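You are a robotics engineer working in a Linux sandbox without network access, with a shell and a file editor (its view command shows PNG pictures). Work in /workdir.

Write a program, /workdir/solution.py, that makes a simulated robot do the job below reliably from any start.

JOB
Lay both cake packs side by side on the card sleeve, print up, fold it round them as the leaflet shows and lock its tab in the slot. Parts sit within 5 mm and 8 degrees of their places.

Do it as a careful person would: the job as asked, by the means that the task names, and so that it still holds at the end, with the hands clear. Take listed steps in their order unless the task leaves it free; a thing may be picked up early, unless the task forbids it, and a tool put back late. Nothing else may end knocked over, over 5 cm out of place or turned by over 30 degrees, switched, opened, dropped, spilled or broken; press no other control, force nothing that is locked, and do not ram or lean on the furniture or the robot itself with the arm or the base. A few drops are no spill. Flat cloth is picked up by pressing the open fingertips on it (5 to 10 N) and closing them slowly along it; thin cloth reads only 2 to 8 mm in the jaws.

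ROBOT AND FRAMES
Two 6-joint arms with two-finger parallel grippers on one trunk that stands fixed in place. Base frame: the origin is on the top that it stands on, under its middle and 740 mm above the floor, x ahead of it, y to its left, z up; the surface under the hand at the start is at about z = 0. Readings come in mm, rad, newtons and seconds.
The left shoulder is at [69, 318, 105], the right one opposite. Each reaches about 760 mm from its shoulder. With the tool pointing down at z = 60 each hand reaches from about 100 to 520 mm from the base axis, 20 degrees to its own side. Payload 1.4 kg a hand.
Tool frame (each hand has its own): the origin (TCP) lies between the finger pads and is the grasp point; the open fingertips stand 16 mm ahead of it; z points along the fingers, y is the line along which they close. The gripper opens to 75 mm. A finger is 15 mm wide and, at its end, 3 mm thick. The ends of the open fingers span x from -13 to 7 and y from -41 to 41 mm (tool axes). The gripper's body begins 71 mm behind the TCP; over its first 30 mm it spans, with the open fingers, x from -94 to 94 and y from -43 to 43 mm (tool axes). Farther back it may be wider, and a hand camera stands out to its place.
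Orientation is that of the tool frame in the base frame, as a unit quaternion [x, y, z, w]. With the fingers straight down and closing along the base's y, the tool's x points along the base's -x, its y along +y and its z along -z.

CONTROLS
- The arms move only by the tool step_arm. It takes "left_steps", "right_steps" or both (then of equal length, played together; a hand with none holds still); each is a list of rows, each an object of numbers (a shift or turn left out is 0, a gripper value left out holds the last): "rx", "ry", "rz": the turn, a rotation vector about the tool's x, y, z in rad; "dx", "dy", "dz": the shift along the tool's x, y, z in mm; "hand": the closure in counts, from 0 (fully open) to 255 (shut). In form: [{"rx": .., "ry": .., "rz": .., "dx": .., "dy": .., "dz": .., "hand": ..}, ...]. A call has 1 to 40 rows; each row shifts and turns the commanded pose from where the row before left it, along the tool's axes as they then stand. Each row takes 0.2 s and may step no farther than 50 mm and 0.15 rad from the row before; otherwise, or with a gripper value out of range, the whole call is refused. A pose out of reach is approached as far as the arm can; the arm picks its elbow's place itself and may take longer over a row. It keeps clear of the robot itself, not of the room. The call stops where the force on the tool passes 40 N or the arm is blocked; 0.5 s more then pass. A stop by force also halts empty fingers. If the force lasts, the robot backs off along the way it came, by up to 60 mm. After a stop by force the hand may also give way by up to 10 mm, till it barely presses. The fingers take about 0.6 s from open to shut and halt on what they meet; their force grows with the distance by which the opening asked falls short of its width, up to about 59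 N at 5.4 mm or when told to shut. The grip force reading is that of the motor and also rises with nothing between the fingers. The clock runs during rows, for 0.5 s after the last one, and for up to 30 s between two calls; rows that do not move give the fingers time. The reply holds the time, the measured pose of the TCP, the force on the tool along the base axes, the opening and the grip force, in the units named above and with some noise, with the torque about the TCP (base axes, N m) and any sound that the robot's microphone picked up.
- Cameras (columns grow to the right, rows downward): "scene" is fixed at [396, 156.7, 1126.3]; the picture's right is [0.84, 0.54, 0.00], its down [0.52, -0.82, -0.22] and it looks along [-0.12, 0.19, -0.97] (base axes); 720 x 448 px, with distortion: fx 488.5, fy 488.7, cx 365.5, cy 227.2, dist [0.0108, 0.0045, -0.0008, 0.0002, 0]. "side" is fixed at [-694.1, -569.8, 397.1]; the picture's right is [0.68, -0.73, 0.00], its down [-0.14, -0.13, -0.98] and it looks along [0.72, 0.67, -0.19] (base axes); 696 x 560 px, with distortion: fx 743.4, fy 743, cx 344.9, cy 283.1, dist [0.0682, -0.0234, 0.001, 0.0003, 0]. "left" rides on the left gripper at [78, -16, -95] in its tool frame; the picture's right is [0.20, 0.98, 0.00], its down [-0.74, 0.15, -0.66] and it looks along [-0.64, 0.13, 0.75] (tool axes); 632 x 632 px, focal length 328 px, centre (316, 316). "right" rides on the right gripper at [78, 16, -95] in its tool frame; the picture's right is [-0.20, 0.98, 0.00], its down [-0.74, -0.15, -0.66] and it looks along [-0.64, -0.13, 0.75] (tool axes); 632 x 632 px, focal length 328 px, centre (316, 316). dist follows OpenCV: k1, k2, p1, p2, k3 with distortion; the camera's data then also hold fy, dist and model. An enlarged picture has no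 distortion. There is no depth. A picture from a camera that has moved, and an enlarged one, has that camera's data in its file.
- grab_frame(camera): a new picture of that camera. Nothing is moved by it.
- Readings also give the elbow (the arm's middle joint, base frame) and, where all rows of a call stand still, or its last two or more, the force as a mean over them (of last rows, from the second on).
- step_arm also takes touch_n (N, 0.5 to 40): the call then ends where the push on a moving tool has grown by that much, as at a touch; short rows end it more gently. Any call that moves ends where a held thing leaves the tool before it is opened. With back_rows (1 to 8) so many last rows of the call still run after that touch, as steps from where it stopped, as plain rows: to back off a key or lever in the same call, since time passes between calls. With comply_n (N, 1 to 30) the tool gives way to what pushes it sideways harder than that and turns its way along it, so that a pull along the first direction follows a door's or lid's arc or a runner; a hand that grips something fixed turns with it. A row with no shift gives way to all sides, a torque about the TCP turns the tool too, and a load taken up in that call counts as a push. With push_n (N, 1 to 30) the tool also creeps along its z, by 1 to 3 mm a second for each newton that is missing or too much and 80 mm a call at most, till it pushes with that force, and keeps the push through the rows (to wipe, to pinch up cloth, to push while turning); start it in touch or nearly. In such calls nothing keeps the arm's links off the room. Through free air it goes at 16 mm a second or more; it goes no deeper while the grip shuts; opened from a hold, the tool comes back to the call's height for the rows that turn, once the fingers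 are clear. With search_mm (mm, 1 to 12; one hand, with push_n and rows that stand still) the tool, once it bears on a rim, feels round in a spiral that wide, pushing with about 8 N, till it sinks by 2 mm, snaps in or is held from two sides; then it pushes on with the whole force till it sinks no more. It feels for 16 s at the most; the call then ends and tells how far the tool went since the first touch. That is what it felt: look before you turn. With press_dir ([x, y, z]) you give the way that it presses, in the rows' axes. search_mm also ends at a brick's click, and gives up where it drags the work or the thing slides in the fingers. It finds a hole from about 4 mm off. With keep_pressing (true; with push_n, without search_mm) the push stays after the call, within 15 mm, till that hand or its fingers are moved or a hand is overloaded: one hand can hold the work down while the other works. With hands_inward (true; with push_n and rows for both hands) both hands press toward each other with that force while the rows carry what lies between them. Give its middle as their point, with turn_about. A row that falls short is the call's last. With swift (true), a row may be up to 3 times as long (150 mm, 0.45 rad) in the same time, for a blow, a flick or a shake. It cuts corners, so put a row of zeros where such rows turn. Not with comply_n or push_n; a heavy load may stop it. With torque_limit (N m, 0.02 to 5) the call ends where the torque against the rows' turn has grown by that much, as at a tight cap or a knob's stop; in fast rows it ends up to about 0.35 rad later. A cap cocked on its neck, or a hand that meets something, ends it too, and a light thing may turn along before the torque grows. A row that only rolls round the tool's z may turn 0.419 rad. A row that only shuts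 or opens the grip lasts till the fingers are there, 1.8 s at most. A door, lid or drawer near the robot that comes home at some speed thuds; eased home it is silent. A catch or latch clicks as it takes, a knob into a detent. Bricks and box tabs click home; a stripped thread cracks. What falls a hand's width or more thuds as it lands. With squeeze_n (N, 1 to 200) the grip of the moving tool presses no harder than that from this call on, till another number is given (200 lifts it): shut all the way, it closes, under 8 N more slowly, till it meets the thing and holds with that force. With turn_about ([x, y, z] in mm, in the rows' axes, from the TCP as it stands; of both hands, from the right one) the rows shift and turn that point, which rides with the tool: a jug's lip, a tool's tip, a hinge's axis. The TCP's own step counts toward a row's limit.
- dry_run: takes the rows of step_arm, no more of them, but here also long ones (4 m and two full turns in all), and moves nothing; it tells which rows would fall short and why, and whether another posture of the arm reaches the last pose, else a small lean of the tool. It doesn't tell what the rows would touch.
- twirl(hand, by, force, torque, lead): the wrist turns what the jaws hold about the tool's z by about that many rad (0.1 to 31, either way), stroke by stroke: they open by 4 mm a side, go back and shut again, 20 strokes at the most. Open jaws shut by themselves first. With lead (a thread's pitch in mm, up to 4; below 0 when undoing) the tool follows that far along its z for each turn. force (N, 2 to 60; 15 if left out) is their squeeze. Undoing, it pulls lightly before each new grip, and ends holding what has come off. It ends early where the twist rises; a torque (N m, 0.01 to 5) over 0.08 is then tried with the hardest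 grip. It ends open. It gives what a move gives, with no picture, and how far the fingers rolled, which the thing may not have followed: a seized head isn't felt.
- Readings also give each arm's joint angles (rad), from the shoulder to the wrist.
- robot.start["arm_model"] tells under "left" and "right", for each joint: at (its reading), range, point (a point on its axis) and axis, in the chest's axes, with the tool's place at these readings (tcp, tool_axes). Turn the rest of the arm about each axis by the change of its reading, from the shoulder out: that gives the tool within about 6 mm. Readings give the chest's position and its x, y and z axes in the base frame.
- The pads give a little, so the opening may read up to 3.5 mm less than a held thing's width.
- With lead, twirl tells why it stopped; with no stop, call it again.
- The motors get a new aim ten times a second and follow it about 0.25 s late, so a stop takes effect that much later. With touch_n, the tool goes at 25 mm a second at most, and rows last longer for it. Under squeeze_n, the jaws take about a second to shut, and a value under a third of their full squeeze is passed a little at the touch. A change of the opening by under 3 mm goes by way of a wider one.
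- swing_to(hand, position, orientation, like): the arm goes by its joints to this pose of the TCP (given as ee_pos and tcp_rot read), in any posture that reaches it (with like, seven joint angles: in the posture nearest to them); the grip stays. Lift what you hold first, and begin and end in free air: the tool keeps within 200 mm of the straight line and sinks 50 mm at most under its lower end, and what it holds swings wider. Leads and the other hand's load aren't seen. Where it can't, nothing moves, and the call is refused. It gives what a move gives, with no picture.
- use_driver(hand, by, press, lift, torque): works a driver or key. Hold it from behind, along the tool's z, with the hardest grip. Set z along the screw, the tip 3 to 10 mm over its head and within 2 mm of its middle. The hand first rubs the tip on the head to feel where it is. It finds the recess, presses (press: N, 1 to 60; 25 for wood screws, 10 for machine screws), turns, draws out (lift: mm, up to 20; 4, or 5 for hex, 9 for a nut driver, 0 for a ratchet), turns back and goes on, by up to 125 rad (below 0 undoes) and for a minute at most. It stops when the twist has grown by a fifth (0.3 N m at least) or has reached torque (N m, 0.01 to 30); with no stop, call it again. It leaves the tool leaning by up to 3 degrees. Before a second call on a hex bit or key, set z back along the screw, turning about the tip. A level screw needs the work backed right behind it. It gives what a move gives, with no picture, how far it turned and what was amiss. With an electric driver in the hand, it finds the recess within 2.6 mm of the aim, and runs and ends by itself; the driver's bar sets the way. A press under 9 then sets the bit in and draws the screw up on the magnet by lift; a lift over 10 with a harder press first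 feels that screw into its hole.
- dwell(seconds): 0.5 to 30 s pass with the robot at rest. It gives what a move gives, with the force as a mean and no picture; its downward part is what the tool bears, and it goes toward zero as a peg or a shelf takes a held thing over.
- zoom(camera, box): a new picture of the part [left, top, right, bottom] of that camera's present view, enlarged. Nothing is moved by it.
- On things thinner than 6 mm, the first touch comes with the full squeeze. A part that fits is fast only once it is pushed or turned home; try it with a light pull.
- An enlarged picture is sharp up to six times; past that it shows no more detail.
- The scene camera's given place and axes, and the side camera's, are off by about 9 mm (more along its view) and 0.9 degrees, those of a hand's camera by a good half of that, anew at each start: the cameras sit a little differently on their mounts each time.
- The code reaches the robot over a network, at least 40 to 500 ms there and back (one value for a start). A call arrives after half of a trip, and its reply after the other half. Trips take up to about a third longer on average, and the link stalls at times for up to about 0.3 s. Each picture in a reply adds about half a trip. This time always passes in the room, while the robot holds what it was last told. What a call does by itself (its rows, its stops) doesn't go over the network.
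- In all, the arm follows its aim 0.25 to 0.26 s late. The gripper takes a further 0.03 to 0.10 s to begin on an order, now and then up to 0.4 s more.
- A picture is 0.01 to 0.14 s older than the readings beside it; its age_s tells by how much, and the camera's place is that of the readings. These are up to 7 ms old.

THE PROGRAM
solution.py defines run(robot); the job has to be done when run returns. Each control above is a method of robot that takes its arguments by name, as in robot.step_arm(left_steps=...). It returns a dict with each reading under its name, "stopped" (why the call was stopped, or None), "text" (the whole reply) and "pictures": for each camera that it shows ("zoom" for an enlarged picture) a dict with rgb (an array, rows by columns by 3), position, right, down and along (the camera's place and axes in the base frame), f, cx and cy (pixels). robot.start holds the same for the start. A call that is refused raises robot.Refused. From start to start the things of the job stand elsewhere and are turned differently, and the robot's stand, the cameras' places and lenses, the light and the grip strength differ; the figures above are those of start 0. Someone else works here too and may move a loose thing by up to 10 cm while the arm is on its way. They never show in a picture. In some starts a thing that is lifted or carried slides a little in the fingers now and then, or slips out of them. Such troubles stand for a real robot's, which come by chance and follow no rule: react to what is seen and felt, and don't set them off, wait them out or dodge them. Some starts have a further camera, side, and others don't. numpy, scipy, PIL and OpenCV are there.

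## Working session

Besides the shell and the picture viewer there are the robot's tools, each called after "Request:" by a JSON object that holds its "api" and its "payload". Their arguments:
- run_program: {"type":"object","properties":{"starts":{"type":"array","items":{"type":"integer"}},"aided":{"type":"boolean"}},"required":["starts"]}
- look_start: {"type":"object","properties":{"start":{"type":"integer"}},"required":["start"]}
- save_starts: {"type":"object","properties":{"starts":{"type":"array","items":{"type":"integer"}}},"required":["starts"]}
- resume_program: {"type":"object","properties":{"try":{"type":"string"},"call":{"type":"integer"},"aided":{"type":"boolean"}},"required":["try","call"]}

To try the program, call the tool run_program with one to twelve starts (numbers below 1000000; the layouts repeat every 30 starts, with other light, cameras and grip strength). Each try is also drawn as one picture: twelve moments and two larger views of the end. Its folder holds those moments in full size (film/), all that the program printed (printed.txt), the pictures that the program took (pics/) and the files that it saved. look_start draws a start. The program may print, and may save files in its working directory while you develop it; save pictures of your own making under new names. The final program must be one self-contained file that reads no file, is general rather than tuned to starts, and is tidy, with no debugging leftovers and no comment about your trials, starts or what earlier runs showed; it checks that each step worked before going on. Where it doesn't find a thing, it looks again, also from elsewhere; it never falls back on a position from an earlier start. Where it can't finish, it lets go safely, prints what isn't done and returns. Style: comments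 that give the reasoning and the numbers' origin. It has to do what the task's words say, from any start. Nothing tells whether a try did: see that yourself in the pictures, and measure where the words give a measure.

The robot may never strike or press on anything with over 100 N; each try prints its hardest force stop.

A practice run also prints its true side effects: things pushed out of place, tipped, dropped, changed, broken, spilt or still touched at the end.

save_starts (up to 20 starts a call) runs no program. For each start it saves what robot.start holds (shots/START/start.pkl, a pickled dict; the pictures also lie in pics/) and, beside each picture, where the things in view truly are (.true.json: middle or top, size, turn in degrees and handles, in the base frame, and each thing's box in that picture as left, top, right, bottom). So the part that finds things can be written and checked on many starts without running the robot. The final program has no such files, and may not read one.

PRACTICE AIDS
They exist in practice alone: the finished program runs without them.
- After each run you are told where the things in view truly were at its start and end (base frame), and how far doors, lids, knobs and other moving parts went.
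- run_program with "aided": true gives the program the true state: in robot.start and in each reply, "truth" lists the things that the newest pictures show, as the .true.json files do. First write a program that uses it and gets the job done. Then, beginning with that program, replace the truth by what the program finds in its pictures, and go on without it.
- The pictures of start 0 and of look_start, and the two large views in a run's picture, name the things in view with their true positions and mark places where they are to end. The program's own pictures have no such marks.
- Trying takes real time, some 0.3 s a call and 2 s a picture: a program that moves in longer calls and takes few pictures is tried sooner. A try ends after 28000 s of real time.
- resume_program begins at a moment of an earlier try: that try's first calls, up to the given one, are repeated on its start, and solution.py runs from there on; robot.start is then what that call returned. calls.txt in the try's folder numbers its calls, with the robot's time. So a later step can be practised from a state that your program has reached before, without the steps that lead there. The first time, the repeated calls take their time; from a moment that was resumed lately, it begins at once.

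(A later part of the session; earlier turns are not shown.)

```bash
cd /workdir; cat src/d_plans.py src/e_motion.py
```

```text
# ---------------------------------------------------------------------------- hand poses

def hand_at(x, z, lean=90.0, tilt=0.0, camera=1, y=0.0, finger=0.0):
    """The tool's pose in a thing's frame, with the fingers closing in its x-z plane.

    The point between the fingertips, or the one `finger` mm beside it, is at (x, y, z).
    lean is the angle from the x axis up to the fingers; tilt then tips the hand toward the
    side (+y or -y) that its camera is on. Both are in degrees.
    """
    return (shift(x, y, z) @ turn(Y, rad(90.0 - lean)) @ shift(-finger)
            @ turn(Z, camera * np.pi / 2) @ turn(X, np.pi) @ turn(Y, -rad(tilt)) @ shift(z=-TIP))


def on_panel(folds, panel, along, off=0.0):
    """x, z and slope of a point on a panel, `along` from its hinge and `off` its outer face."""
    T = panel_frames(rad(np.array(folds, float)))[panel] @ shift(along - PANELS[panel] / 2, 0, -off)
    return T[X, 3], T[Z, 3], float(sum(folds[:panel]))


# Tilted by 45 degrees, the wide side of the gripper points up: the hand can then pinch the tab
# wall just above the table and swing it over the packs.
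PINCH_LEAN, PINCH_DEPTH = 42.0, 24.0
# A hinge springs back to about half of its sharpest crease. So the tab wall's hinge is first
# bent far past square; then the side wall is stood up and the top begun.
CREASING = [(5, 5, 70), (6, 6, 100), (6, 6, 141), (10, 10, 100), (30, 25, 75), (50, 35, 60),
            (60, 40, 55), (70, 45, 45), (78, 50, 35), (85, 55, 25), (65, 45, 50), (42, 30, 62)]
CURLED_FOLDS = rad([40.0, 26.0, 66.0])
LOCK_TILT = 30.0
# Side wall and top as the fingertip pushes them over, and the hand's lean.
PUSHING_OVER = [(40, 26, 50), (54, 40, 60), (66, 53, 70), (74, 67, 75), (80, 80, 80), (84, 88, 85)]
GRIP_HEIGHT, HOVER = 25.0, 56.0     # of the fingertips, to hold a pack and to pass over one


def pinch_tilt(camera, side):
    """The camera sits off the middle; where that puts it lower, it allows less tilt."""
    return 45.0 if camera == side else 38.0


def fold_poses(camera, side):
    """The poses that bound the hand's way through the fold."""
    tilt = pinch_tilt(camera, side)
    poses = [hand_at(x, z, PINCH_LEAN, tilt, camera) for x, z in ((267, 21), (228, 13))]
    poses += [hand_at(*on_panel(folds, 3, PINCH_DEPTH), tilt, camera) for folds in CREASING]
    poses += [hand_at(*on_panel((side, top, 0), 2, 68)[:2], lean, LOCK_TILT, camera)
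              for side, top, lean in PUSHING_OVER[::2]]
    poses += [hand_at(90, 190, 120, tilt, camera), hand_at(150, 105, 50, 40, camera),
              hand_at(-25, 35, 120, LOCK_TILT, camera), hand_at(-60, 110, 110, LOCK_TILT, camera),
              hand_at(7, 30, 90, 10, camera), hand_at(7, 75, 90, 10, camera)]
    return np.array(poses)


def grips():
    """Ways to hold a pack, as tool poses in its frame, and how awkward each one is."""
    camera, tilt, lean = grid([-1, 1], [-15, 0, 12, 25, 38], [90, 78, 102, 68, 112]).T
    # A leaning hand has one fingertip higher, which must still get below the pack's top.
    height = GRIP_HEIGHT - 0.25 * np.abs(lean - 90)
    awkward = np.abs(tilt - 8) / 60 + np.abs(lean - 90) / 8
    return turn(Z, np.pi / 2) @ hand_at(0, height, lean, tilt, camera), awkward


# Ways to press both open fingertips on the flat sleeve, along its middle line.
PRESSES = np.array([hand_at(x, CARD, 90, tilt, camera)
                    for tilt in (5, 25) for x in (95, 45, 155, -10) for camera in (1, -1)])


# -------------------------------------------------------------------------------- planning

# Balls (x, y, z, radius) that cover the links, in their frames, as the pictures show them.
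ARM_BALLS = [[[0, 0, z, 38] for z in (150, 210)] + [[0, 0, 264, 58]],
             [[x, 0, 58, 40] for x in (60, 120, 180)] + [[245, 0, 60, 46]],
             [[74, 0, z, 40] for z in (5, 60)]]
FINGER_BALLS = [[0, 1.5, 14, 2], [-17, 3.5, -1, 3.5], [3, 3.5, -1, 3.5], [-44, 6, -30, 6],
                [0, 8, -25, 8], [-84, 8, -48, 8], [-4, 14, -54, 14], [-44, 14, -58, 14],
                [-80, 14, -62, 14]]
PACK_BALLS = grid([-52, -18, 18, 52], [-17, 17], [8, 32], [10])
TABLE_BOX = shift(z=-500), np.array([2000, 2000, 500 + CARD])


class Room:
    """What the arm has to keep clear of. Postures are given as the joints read them."""

    def __init__(self, belief, leaflet, table, idle):
        self.side, self.leaflet, self.table = belief.side, leaflet, table
        self.base = arm_base(self.side)
        self.offsets, self.moved = belief.errors(belief.middle, belief.x)
        # The robot works from the nearest edge; a wall may stand behind any other one.
        self.walled = np.argsort(table.inside(self.base))[1:]
        # Two balls of 110 mm cover the forearm's end and the hand of the arm that stays idle.
        _, _, wrist, tool = links(idle, -self.side)
        self.idle = wrist[:3, 3], placed(tool, [[0, 0, -70]])[0]

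    def frames(self, q):
        return [self.moved @ T for T in links(q + self.offsets, self.side)]

    def joints_for(self, tool):
        return joints_for(inv(self.moved) @ tool, self.side) - self.offsets

    def balls(self, q, width, load=None):
        """Middles and radii of balls round the arm, and round a pack held at `load`."""
        hand = [[-44, 0, -135, 34], [-44, 0, -100, 34], [78, -16 * self.side, -105, 20],
                [35, -8 * self.side, -112, 12], *grid([-80, -5], [-31, 31], [-68], [12])]
        hand += [[x, s * (width / 2 + y), z, r] for s in (-1, 1) for x, y, z, r in FINGER_BALLS]
        if load is not None:
            hand += list(np.c_[placed(load, PACK_BALLS[:, :3]), PACK_BALLS[:, 3]])
        parts = [np.array(part, float) for part in ARM_BALLS + [hand]]
        frames = self.frames(q)
        middles = [placed(T, part[:, :3]) for T, part in zip(frames, parts)]
        as_read = placed(links(q, self.side)[-1], parts[-1][:, :3])
        return np.concatenate(middles, -2), np.concatenate(parts)[:, 3], as_read

    def clearance(self, q, width, boxes=(), load=None):
        """The room left (mm) beyond the safety margins, also round boxes (pose, half sizes)."""
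        P, radius, hand = self.balls(np.nan_to_num(q), width, load)
        gaps = [leaflet_distance(P, self.leaflet) - 18,
                self.table.inside(P)[..., self.walled].min(-1),
                norm(P[..., :2], axis=-1) - np.where(P[..., Z] < 70, 60, 45)]
        gaps += [norm(P - middle, axis=-1) - 110 for middle in self.idle]
        gaps += [box_distance(placed(inv(T), P), half) - 8 for T, half in boxes]
        # The robot's own guard holds the hand about 70 mm off its base's axis, up to z = 160.
        column = np.hypot(np.maximum(hand[..., Z] - 160, 0), norm(hand[..., :2] - self.base, axis=-1))
        return np.min([(np.min(gaps, 0) - radius).min(-1),
                       (column - 72 - radius[-column.shape[-1]:]).min(-1),
                       400 * (slack(q) - 0.04)], 0)

    def room_for(self, tool, width, boxes=(), load=None):
        return self.clearance(self.joints_for(tool), width, boxes, load)

    def route(self, start, goal, margin, width, boxes, load=None):
        """A smooth path of the joints that keeps `margin` mm of room, less near its ends."""
        def curves(bends, t):
            t = t[:, None]
            return ((1 - t) * start + t * goal
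                    + 3 * t * (1 - t) * ((1 - t) * bends[:, None, :6] + t * bends[:, None, 6:]))

        def rating(bends, count):
            q = curves(bends, np.linspace(0, 1, count))
            tips = placed(links(q, self.side)[-1], [[0, 0, TIP], [0, 0, -120]])
            steps = norm(np.diff(tips, axis=1, prepend=tips[:, :1]), axis=-1).max(-1)
            gone, room = np.cumsum(steps, -1), self.clearance(q, width, boxes, load)
            wanted = np.minimum(room[:, :1] + 0.25 * gone, room[:, -1:] + 0.25 * (gone[:, -1:] - gone))
            short = np.maximum(np.minimum(wanted, margin) - room, 0)
            # A pack is carried low, so that it comes to no harm if it slips out.
            height = 0 if load is None else 6 * tips[:, :, 0, Z].mean(-1)
            return short.max(-1), gone[:, -1] + height + 15 * short.max(-1) + 30 * short.mean(-1)

        count = int(np.clip(np.abs(goal - start).max() / 0.07, 10, 36))
        bends = np.zeros(12)
        if load is not None or rating(bends[None], 2 * count)[0] > 1:
            bends = search(lambda bends: -rating(bends, count)[1], bends, 0.3, 30, 48)[0]
            if rating(bends[None], 3 * count)[0] > margin + 6:
                raise Setback('the arm finds no free way')
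        # It starts and ends gently, in rows of at most 30 mm and 0.1 rad.
        q = curves(bends[None], np.linspace(0, 1, 50))[0]
        length = norm(np.diff(links(q, self.side)[-1][:, :3, 3], axis=0), axis=-1).sum()
        rows = int(1.5 * max(length / 30, np.abs(np.diff(q, axis=0)).sum(0).max() / 0.1)) + 3
        return curves(bends[None], 0.5 - 0.5 * np.cos(np.linspace(0, np.pi, rows + 1)[1:]))[0]

    def lying_room(self, spots, outline, supported):
        """The room left round a flat thing's outline, and inside the table's edges."""
        P = on_table(placed(flat(spots), on_table(outline))[..., :2])
        inside = self.table.inside(P)
        return np.min([leaflet_distance(P, self.leaflet).min(-1) - 18,
                       inside[..., self.walled].min((-1, -2)),
                       inside[..., supported, :].min((-1, -2)) - 12], 0)

    def robot_room(self, spots, outline):
        """The room left between a flat thing and the arm's base plate and the mast's foot."""
        P = placed(flat(spots), on_table(outline))[..., :2]
        return np.minimum(box_distance(P - self.base, [36, 100]), norm(P, axis=-1) - 45).min(-1)

    def folding_room(self, sleeves):
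        """The room that the whole fold has with the sleeve at these spots, and the camera's side."""
        T = flat(sleeves)
        camera = np.sign(placed(inv(T), [[*self.base, 0]])[:, 0, Y])
        # The packs and the card beside them need the table; the flat tail may overhang.
        loaded = grid([-65, 65], [-60, 60])
        outline = np.r_[loaded, grid([150, 255], [-40, 40])]
        room = np.minimum(self.lying_room(sleeves, outline, slice(0, 6)),
                          self.robot_room(sleeves, outline))
        for left, right in zip(fold_poses(1, self.side), fold_poses(-1, self.side)):
            live = room > -10
            tool = T[live] @ np.where(camera[live, None, None] > 0, left, right)
            room[live] = np.minimum(room[live], self.room_for(tool, 40))
        return room, camera


SLEEVE_OUTLINE = grid(np.linspace(*SLEEVE_ENDS, 12), [-CARD_WIDTH / 2, CARD_WIDTH / 2])
SLEEVE_MIDDLE = np.mean(SLEEVE_ENDS)
PACK_OUTLINE = grid(np.linspace(-60, 60, 5), [-25, 25])
AMPLE = 40.0    # mm of room for the fold; more is of no use


def sleeve_to_pack(sleeves, packs):
    """The gap between the flat sleeve and a pack; the two arrays of spots broadcast."""
    P = placed(shift(-SLEEVE_MIDDLE) @ inv(flat(sleeves)) @ flat(packs), on_table(PACK_OUTLINE))
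    return box_distance(P[..., :2], [np.ptp(SLEEVE_ENDS) / 2, CARD_WIDTH / 2]).min(-1)


class Slides:
    """The ways that the flat sleeve can be slid over the table, on a lattice of its spots."""
    STEP, TURNS = 24, 24

    def __init__(self, room):
        self.room = room
        steps = np.arange(-22, 23)
        cells = grid(steps, steps, range(self.TURNS))
        middles = np.c_[room.base + cells[:, :2] * self.STEP, cells[:, 2] * 2 * np.pi / self.TURNS]
        spots = spot_of(flat(middles) @ shift(-SLEEVE_MIDDLE))
        free = self.lying_room(spots)
        keep = np.flatnonzero(free > -25)
        pressed = np.zeros(len(keep), bool)
        for press in PRESSES:
            pressed[~pressed] = room.room_for(flat(spots[keep[~pressed]]) @ press, OPEN) > 4
        keep = keep[pressed]
        self.spots, cells = spots[keep], cells[keep].astype(int)
        # Tight places are dear rather than forbidden, as the sleeve may start in one.
        self.toll = (1 + np.maximum(15 - free[keep], 0) ** 2 / 50
                     + 2 * (room.robot_room(self.spots, SLEEVE_OUTLINE) < 0))
        self.folding = room.folding_room(self.spots)[0]
        number = {tuple(cell): i for i, cell in enumerate(cells.tolist())}
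        pairs = [(i, number.get((x + a, y + b, (t + c) % self.TURNS)))
                 for a, b, c in grid(*[(-1, 0, 1)] * 3).astype(int).tolist()[:13]
                 for (x, y, t), i in number.items()]
        self.first, self.second = np.array([pair for pair in pairs if pair[1] is not None]).T
        self.length = self.apart(self.spots[self.first], self.spots[self.second])

    def lying_room(self, spots):
        # The card lies steady as long as its middle third is on the table.
        outline = np.r_[[[20, 0], [170, 0]], SLEEVE_OUTLINE]
        return self.room.lying_room(spots, outline, slice(0, 2))

    @staticmethod
    def apart(a, b):
        ends = [[x, 0, 0] for x in SLEEVE_ENDS]
        return np.sqrt(((placed(flat(a), ends) - placed(flat(b), ends)) ** 2).sum(-1).mean(-1))

    def best(self, sleeve, packs):
        """The cost and the spots of the best slide past these packs to a good folding spot."""
        gap = np.min([sleeve_to_pack(self.spots, pack) for pack in packs]
                     + [np.full(len(self.spots), 99)], 0)
        toll = self.toll + np.maximum(20 - gap, 0) ** 2 / 25
        open_ = np.minimum(gap[self.first], gap[self.second]) > 0
        weights = self.length * (toll[self.first] + toll[self.second]) / 2
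        ways = coo_matrix((weights[open_], (self.first[open_], self.second[open_])), (len(gap),) * 2)
        start = np.argmin(self.apart(self.spots, sleeve) + 2 * toll + 99 * (gap <= 0))
        cost, before = dijkstra(ways, directed=False, indices=start, return_predecessors=True)
        cost += 1.2 * np.maximum(AMPLE - self.folding, 0) ** 2 + 20 * np.maximum(25 - gap, 0)
        cost[self.folding < 0] = np.inf
        path = [cost.argmin()]
        while before[path[-1]] >= 0:
            path.append(before[path[-1]])
        return cost.min(), np.r_[[sleeve], self.spots[path[::-1]]]

    def roomiest(self, spot, packs):
        """The best spot for folding between this point of the lattice and its neighbours."""
        def score(spots):
            gap = np.min([sleeve_to_pack(spots, pack) for pack in packs], 0)
            return (np.minimum(self.room.folding_room(spots)[0], AMPLE) + np.minimum(gap, 25)
                    - self.apart(spots, spot) / 8)
        return search(score, spot, [8, 8, 0.08], 12, 32)[0]

    def parking(self, pack, other, path):
        """A handy spot for a pack, off the sleeve's path and clear of the other pack."""
        room = self.room
        radius, angle, skew = grid(np.arange(190, 480, 16), rad(np.arange(-180, 180, 4)),
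                                   rad([-45, 0, 45, 90])).T
        spots = np.c_[room.base + radius[:, None] * np.c_[np.cos(angle), np.sin(angle)], angle + skew]
        free = np.minimum(room.lying_room(spots, PACK_OUTLINE * 1.15, slice(None)),
                          room.robot_room(spots, PACK_OUTLINE) - 10)
        spots, free = spots[free > 0], free[free > 0]
        beside = placed(inv(flat(other)) @ flat(spots), on_table(PACK_OUTLINE))[..., :2]
        tools, awkward = grips()
        reach = np.max([np.minimum(room.room_for(flat(spots) @ tool, OPEN),
                                   room.room_for(shift(z=HOVER - GRIP_HEIGHT) @ flat(spots) @ tool, OPEN))
                        for tool in tools[awkward < 0.3]], 0)
        free = np.min([free + 15, reach, box_distance(beside, PACK[:2] / 2).min(-1) - 25,
                       sleeve_to_pack(path[:, None], spots).min(0) - 22], 0)
        merit = np.minimum(free, 25) - norm(spots[:, :2] - pack[:2], axis=-1) / 40
        merit[free < 0] = -np.inf
        return spots[merit.argmax()] if np.isfinite(merit.max()) else None

    def plan(self, sleeve, packs):
        """The sleeve's path, and the packs (number, spot) that have to make way first."""
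        plans = []
        for away in ([], [0], [1], [0, 1], [1, 0]):
            cost, path = self.best(sleeve, [packs[i] for i in (0, 1) if i not in away])
            # Setting a pack aside is about as much trouble as 400 mm of sliding.
            plans.append((cost + 400 * len(away), away, path))
        for cost, away, path in sorted(plans, key=lambda plan: plan[0]):
            spots = list(packs)
            for i in away:
                if np.isfinite(cost) and spots[1 - i] is not None:
                    spots[i] = self.parking(packs[i], spots[1 - i], path)
            if np.isfinite(cost) and all(spot is not None for spot in spots):
                return np.r_[path[:-1], [self.roomiest(path[-1], spots)]], [(i, spots[i]) for i in away]
        raise Setback('there is no way to bring the sleeve to a place with room for folding')


# ---------------------------------------------------------------------------- moving the arm

def pose_read(reply, name):
    T = shift(*reply[name + '_ee_pos'])
    T[:3, :3] = Rotation.from_quat(reply[name + '_tcp_rot']).as_matrix()
    return T


ARM_NAMES = {1: 'left', -1: 'right'}
STIFFNESS = np.array([100, 100, 100, 10, 10, 10])   # N m per rad that a joint trails its command


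class Arm:
    """Drives one arm so that its joints come to read what is asked for.

    Friction leaves each joint short of its command, and weight pulls it down. Both are
    learnt from the moves through free air and added to the commands.
    """

    def __init__(self, robot, side, weight_torques):
        self.robot, self.side, self.name = robot, side, ARM_NAMES[side]
        self.weight_torques = weight_torques
        self.clicked = False
        self.take(robot.start)
        self.aim = links(self.q, side)[-1]          # the commanded pose that rows start from
        self.goal, self.heading, self.trim = self.q, np.zeros(6), np.zeros(6)
        # The sums of a ridge regression for each joint, on heading, weight and a constant.
        self.squares, self.products = np.array([np.diag([0.2, 1.0, 0.5])] * 6), np.zeros((6, 3))

    def take(self, reply):
        self.q = joints_for(pose_read(reply, self.name), self.side)
        self.width = reply[self.name + '_grip_width']
        self.clicked |= 'click' in reply['text']

    def causes(self):
        return np.stack([self.heading, self.weight_torques(self.goal), np.ones(6)], -1)

    def lead(self):
        """How far the command has to be ahead of the goal."""
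        return (np.linalg.solve(self.squares, self.products[..., None])[..., 0] * self.causes()).sum(-1)

    def learn(self):
        causes, lag = self.causes(), joints_for(self.aim, self.side) - self.q
        if np.abs(lag).max() < 0.1:
            self.squares = self.squares + causes[:, :, None] * causes[:, None]
            self.products = self.products + causes * lag[:, None]

    def bearing(self, force):
        """How far the command has to be ahead for the fingertips to push with this force."""
        near = self.goal + np.r_[np.zeros((1, 6)), 1e-4 * np.eye(6)]
        tips = placed(links(near, self.side)[-1], [[0, 0, TIP]])[:, 0] / 1000
        return (tips[1:] - tips[0]) / 1e-4 @ force / STIFFNESS

    def head_for(self, q, change, least, force=(0, 0, 0)):
        """The rows that take the command on to this goal."""
        self.heading = np.where(np.abs(change) > least, np.sign(change), self.heading)
        self.goal, rows = q, []
        command = links(q + self.lead() + self.trim + self.bearing(force), self.side)[-1]
        for T in straight(self.aim, command, 45, 0.14):
            step = vector_of(inv(self.aim) @ T).tolist()
            rows.append(dict(zip(('dx', 'dy', 'dz', 'rx', 'ry', 'rz'), step)))
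            self.aim = T
        return rows

    def send(self, rows, **options):
        for first in range(0, len(rows), 40):
            reply = self.robot.step_arm(**{self.name + '_steps': rows[first:first + 40]}, **options)
            self.take(reply)
            if reply['stopped']:
                # After a stop the robot's command lies where the hand has got to.
                self.aim, self.goal, self.trim = links(self.q, self.side)[-1], self.q, np.zeros(6)
                raise Setback(f"the arm was stopped ({reply['stopped']})")

    @staticmethod
    def closure(width):
        return int(np.clip(round(255 * (1 - width / OPEN)), 0, 255))

    def follow(self, path, width=None, force=(0, 0, 0), **options):
        """Go through these postures, one to a row, with this opening and pushing so hard."""
        if not (slack(path) > -0.05).all():
            raise Setback('the hand cannot reach that far')
        rows = [row for q, push in zip(path, np.broadcast_to(force, (len(path), 3)))
                for row in self.head_for(q, q - self.goal, 4e-4, push)]
        if width is not None:
            rows[0]['hand'] = self.closure(width)
        self.send(rows, **options)

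    def grip(self, width, squeeze=200):
        self.send([{'hand': self.closure(width)}, {}], squeeze_n=squeeze)

    def miss(self):
        """How far (mm) the fingertips are from their goal."""
        tips = placed(links(np.array([self.q, self.goal]), self.side)[-1], FINGERTIPS)
        return norm(tips[0] - tips[1], axis=-1).max()

    def settle(self, within=1.2):
        """Trim the command till the hand is there. Only for a hand that touches nothing."""
        for _ in range(3):
            if self.miss() < within:
                break
            if self.miss() > 25:
                raise Setback('the hand is held back')
            error = self.goal - self.q
            self.trim = self.trim + 0.9 * error
            self.send(self.head_for(self.goal, error, 3e-3))
```

```bash
cd /workdir; cat src/f_cell.py
```

```text
# ------------------------------------------------------------------------------------ the job

SLEEVE, PACKS = 0, (1, 2)
NAMES = 'the sleeve', 'a pack', 'a pack'
DOWN = np.array([0.0, 0.0, -1.0])


def between(waypoints, steps):
    """Rows that lead through the waypoints, no column changing by more than its step."""
    waypoints = np.array(waypoints, float)
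    return np.concatenate([np.linspace(a, b, int(np.max(np.abs(b - a) / steps)) + 2)[1:]
                           for a, b in zip(waypoints, waypoints[1:])])


class Cell:
    """The robot with what it knows: how it looks at things and gets from place to place."""

    def __init__(self, robot):
        self.robot = robot
        scene = self.scene_picture(robot.start['pictures']['scene'])
        self.leaflet, share = find_leaflet(scene, scene.given)
        if share < 0.3:
            raise Setback('the leaflet is not to be seen')
        # The arm on whose side most of the green and yellow lies does the job.
        cells = on_table(grid(np.arange(-400, 700, 6), np.arange(-800, 800, 6)))
        coloured = scene.mask.any(0) & ~leaflet_blot(scene, scene.given, self.leaflet)
        cells = cells[scene.at(coloured, scene.pixels(scene.given, cells))]
        if not len(cells):
            raise Setback('nothing lies on the table')
        self.standing = np.median(cells[:, :2], 0)
        side = 1 if self.standing[Y] > 0 else -1
        self.idle = joints_for(pose_read(robot.start, ARM_NAMES[-side]), -side)
        azimuth = np.arctan2(*(self.standing - arm_base(side))[::-1])
        self.belief = Belief(side, np.array([-side * azimuth, 0.5, 1.7, 0.8, np.pi / 2, 0]))
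        self.arm = Arm(robot, side, self.belief.weight_torques)
        self.lens = Picture(robot.start['pictures'][self.arm.name])
        self.mount = inv(pose_read(robot.start, self.arm.name)) @ self.lens.given
        self.scenes, self.lost, self.margin = [scene], {SLEEVE, *PACKS}, 40
        self.measure_room()

    @staticmethod
    def scene_picture(data):
        picture = Picture(data)
        picture.mount, picture.joints = None, None
        return picture.sort_colours(picture.given, on_table(grid(range(-200, 300, 12), range(-300, 300, 12))))

    def measure_room(self):
        """Find leaflet and table anew, with the scene camera's pose as it is now known."""
        camera = self.belief.camera(self.scenes[0])
        self.leaflet = max((find_leaflet(picture, camera, self.leaflet) for picture in self.scenes[:3]),
                           key=lambda found: found[1])[0]
        table = Table(self.scenes[:3], camera, self.leaflet, [self.standing])
        self.room = Room(self.belief, self.leaflet, table, self.idle)

    # ---- moving

    def tool(self):
        return self.belief.tool(self.arm.q)

    def boxes(self, things):
        boxes = zip(self.belief.boxes(self.arm.q), BOX_HALF, BOX_THING)
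        return [(T, half) for T, half, thing in boxes if thing in things]

    def obstacles(self):
        return [TABLE_BOX] + self.boxes({SLEEVE, *PACKS} - self.lost - {self.belief.held})

    def load(self):
        return self.belief.things()[self.belief.held] if self.belief.held else None

    def travel(self, q, width=None):
        """Go round all obstacles to this posture, and take up this opening on the way."""
        arm = self.arm
        path = self.room.route(arm.goal, q, self.margin, max(arm.width, width or 0),
                               self.obstacles(), self.load())
        self.belief.leave(norm(q - arm.goal))
        arm.trim = np.zeros(6)
        arm.follow(path, width)
        arm.learn()
        if arm.miss() > 40:
            raise Setback('the hand did not get there')

    def travel_to(self, tool, width=None):
        q = self.belief.readings_for(tool)
        if not slack(q) > 0:
            raise Setback('the hand cannot reach that far')
        self.travel(q, width)

    def glide(self, tools, width=None, **options):
        start = self.arm.goal
        self.arm.follow(self.belief.readings_for(np.asarray(tools)), width, **options)
        self.belief.leave(norm(self.arm.goal - start))

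    def go(self, tool, step=12.0, width=None, **options):
        """Go straight to this pose."""
        self.glide(straight(self.belief.tool(self.arm.goal), tool, step, 0.008 * step), width, **options)

    def rise(self, mm, step=12.0, width=None):
        self.go(shift(z=mm) @ self.belief.tool(self.arm.goal), step, width)

    def press(self, tool, newtons):
        """Bear down on what lies at about this pose. Returns the shift to where it really lies."""
        self.go(shift(z=5) @ tool)
        self.arm.settle(1.5)
        self.glide(shift(z=[2, 0, 0, 0]) @ tool, force=np.outer([0, 0, 0.5, 1], DOWN * newtons))
        sunk = 0
        for _ in range(2):
            beyond = self.tool()[Z, 3] - tool[Z, 3] - sunk
            sunk += min(beyond, 3)
            if beyond > -2:
                break
            self.glide([shift(z=sunk) @ tool], force=DOWN * newtons)
        return shift(z=sunk)

    # ---- looking

    def hand_picture(self):
        reply = self.robot.grab_frame(camera=self.arm.name)
        self.arm.clicked |= 'click' in reply['text']
        picture = Picture(reply['pictures'][self.arm.name])
        picture.mount = self.mount
        picture.joints = joints_for(picture.given @ inv(self.mount), self.arm.side)
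        camera = self.belief.camera(picture)
        cells = camera[:2, 3] + grid(range(-400, 400, 12), range(-400, 400, 12))
        picture.sort_colours(camera, on_table(cells[self.room.table.inside(cells).min(-1) > 20]))
        mount = self.mount @ pose(self.belief.x[Belief.AT['mount']])
        picture.blind = (leaflet_blot(picture, camera, self.leaflet)
                         | gripper_blot(picture, mount, self.arm.width))
        return picture

    def glance(self, things=(SLEEVE, *PACKS)):
        """Look from where the hand is. Returns the things that showed well."""
        picture = self.hand_picture()
        if self.arm.width > OPEN - 1:
            self.belief.see_fingertips(picture)
        shown, belied = self.belief.see(picture, [thing for thing in things if thing not in self.lost])
        self.doubted = belied
        return shown

    def viewpoint(self, points, unlike=()):
        """A nearby posture from which the hand's camera sees these points, other than `unlike`."""
        room, lens, middle = self.room, self.lens, points.mean(0)
        lens.light = lens.rgb[..., 0]
        hidden = gripper_blot(lens, self.mount, OPEN)
        boxes = self.obstacles()

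        def score(q):
            camera = room.frames(q)[-1] @ self.mount
            uv = lens.pixels(camera, points)
            ray = camera[:, :3, 3] - middle
            distance = norm(ray, axis=-1)
            sight = middle + ray[:, None] * np.array([[0.25], [0.5], [0.75]])
            merit = (16 * (lens.shows(uv, 25) & ~lens.at(hidden, uv)).mean(-1)
                     + 2 * (ray * -camera[:, :3, Z]).sum(-1) / distance
                     + 5 * np.minimum(ray[:, Z] / distance, 0.75) - distance / 120
                     - 5 * (leaflet_distance(sight, self.leaflet).min(-1) < 30)
                     - 0.7 * norm(q - self.arm.goal, axis=-1)
                     - np.maximum(self.margin + 5 - room.clearance(q, OPEN, boxes), 0) / 3)
            for before in unlike:
                merit += 2.5 * np.minimum(norm((q - before)[:, 3:], axis=-1), 1.2)
            return merit
        return search(score, self.arm.goal, 0.5, 60, 80)[0]

    def outline(self, things):
        return np.concatenate([placed(T, CORNERS * half) for T, half in self.boxes(things)])

    def look(self, things):
        """Measure these things with the hand's camera; those that don't show are searched for."""
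        tried, wanted = [], set(things)
        for _ in range(5):
            self.find()
            self.travel(self.viewpoint(self.outline(wanted), tried), OPEN)
            tried.append(self.arm.goal)
            wanted -= self.glance()
            if not wanted:
                return
            if len(tried) > 1:
                self.lost |= wanted & self.doubted
        raise Setback(f'{NAMES[min(wanted)]} cannot be made out')

    def step_aside(self, points):
        """Lift the arm out of the scene camera's view of these points."""
        scene, boxes = self.scenes[0], self.obstacles()
        spots = scene.pixels(scene.given, points)

        def score(q):
            P = self.room.balls(q, OPEN)[0]
            apart = norm(scene.pixels(scene.given, P[:, :15, None]) - spots, axis=-1).min(1)
            return (np.minimum(apart, 70).mean(-1) / 8 - 0.5 * norm(q - self.arm.goal, axis=-1)
                    - np.maximum(130 - P[..., Z].min(-1), 0) / 10
                    - np.maximum(self.margin + 25 - self.room.clearance(q, OPEN, boxes), 0) / 5)
        self.travel(search(score, self.arm.goal, 0.6, 30, 64)[0], OPEN)

    def pick_out(self, picture, camera):
        """Search a picture for the lost things. Returns the best guesses for those still lost."""
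        ignored = softened(leaflet_blot(picture, camera, self.leaflet)) > 0.05
        guesses = []
        for thing in sorted(self.lost):
            if thing == SLEEVE:
                middle, share = find_oblong(picture, camera, GREEN, [np.ptp(SLEEVE_ENDS), CARD_WIDTH, CARD], ignored)
                ends = spot_of(flat(middle) @ turn(Z, np.array([0, np.pi])) @ shift(-SLEEVE_MIDDLE))
                slots = [slot_showing(picture, camera, end) for end in ends]
                spot, found = ends[np.argmax(slots)], share > 0.6 and abs(slots[0] - slots[1]) > 0.05
            else:
                for other in set(PACKS) - self.lost:
                    ignored = ignored | (softened(picture.blot(camera, self.outline([other]))) > 0.1)
                spot, share = find_oblong(picture, camera, YELLOW, PACK, ignored)
                found = share > 0.55
            if found:
                self.lost.remove(thing)
                self.belief.put(thing, flat(spot), [25, 25, 0, 0, 0, 0.12])
                self.belief.see(picture, [thing])
            elif share > 0.1:
                guesses.append(spot)
        return guesses

    def find(self):
        """Find the lost things: with the scene camera and the arm aside, or with the hand's."""
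        hiding, tried, guesses = [], [], []
        for attempt in range(8):
            if not self.lost:
                return
            if attempt % 2 and guesses:
                round_it = placed(flat(guesses[0]), on_table(grid([-150, 50, 250], [-80, 80])))
                self.travel(self.viewpoint(round_it, tried), OPEN)
                tried.append(self.arm.goal)
                picture = self.hand_picture()
            else:
                hiding.append(self.room.balls(self.arm.q, OPEN)[0][:15])
                self.step_aside(np.concatenate(hiding + [on_table(np.tile(self.standing, (15, 1)))]))
                picture = self.scene_picture(self.robot.grab_frame(camera='scene')['pictures']['scene'])
                picture.joints = self.arm.q
                picture.blind = leaflet_blot(picture, self.belief.camera(picture), self.leaflet)
                self.scenes.append(picture)
                if len(self.scenes) == 2:
                    self.measure_room()
            guesses = self.pick_out(picture, self.belief.camera(picture)) or guesses
        raise Setback(f'{NAMES[min(self.lost)]} is not to be found')

    def survey(self):
        """Find everything, and calibrate the arm on views with the wrist in different postures."""
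        self.find()
        tried = []
        for things in ((SLEEVE, *PACKS), (SLEEVE,), PACKS, (SLEEVE,)):
            self.travel(self.viewpoint(self.outline(things), tried), OPEN)
            tried.append(self.arm.goal)
            self.glance()
        self.belief.pin_world()
        self.measure_room()
        self.margin = 14
```

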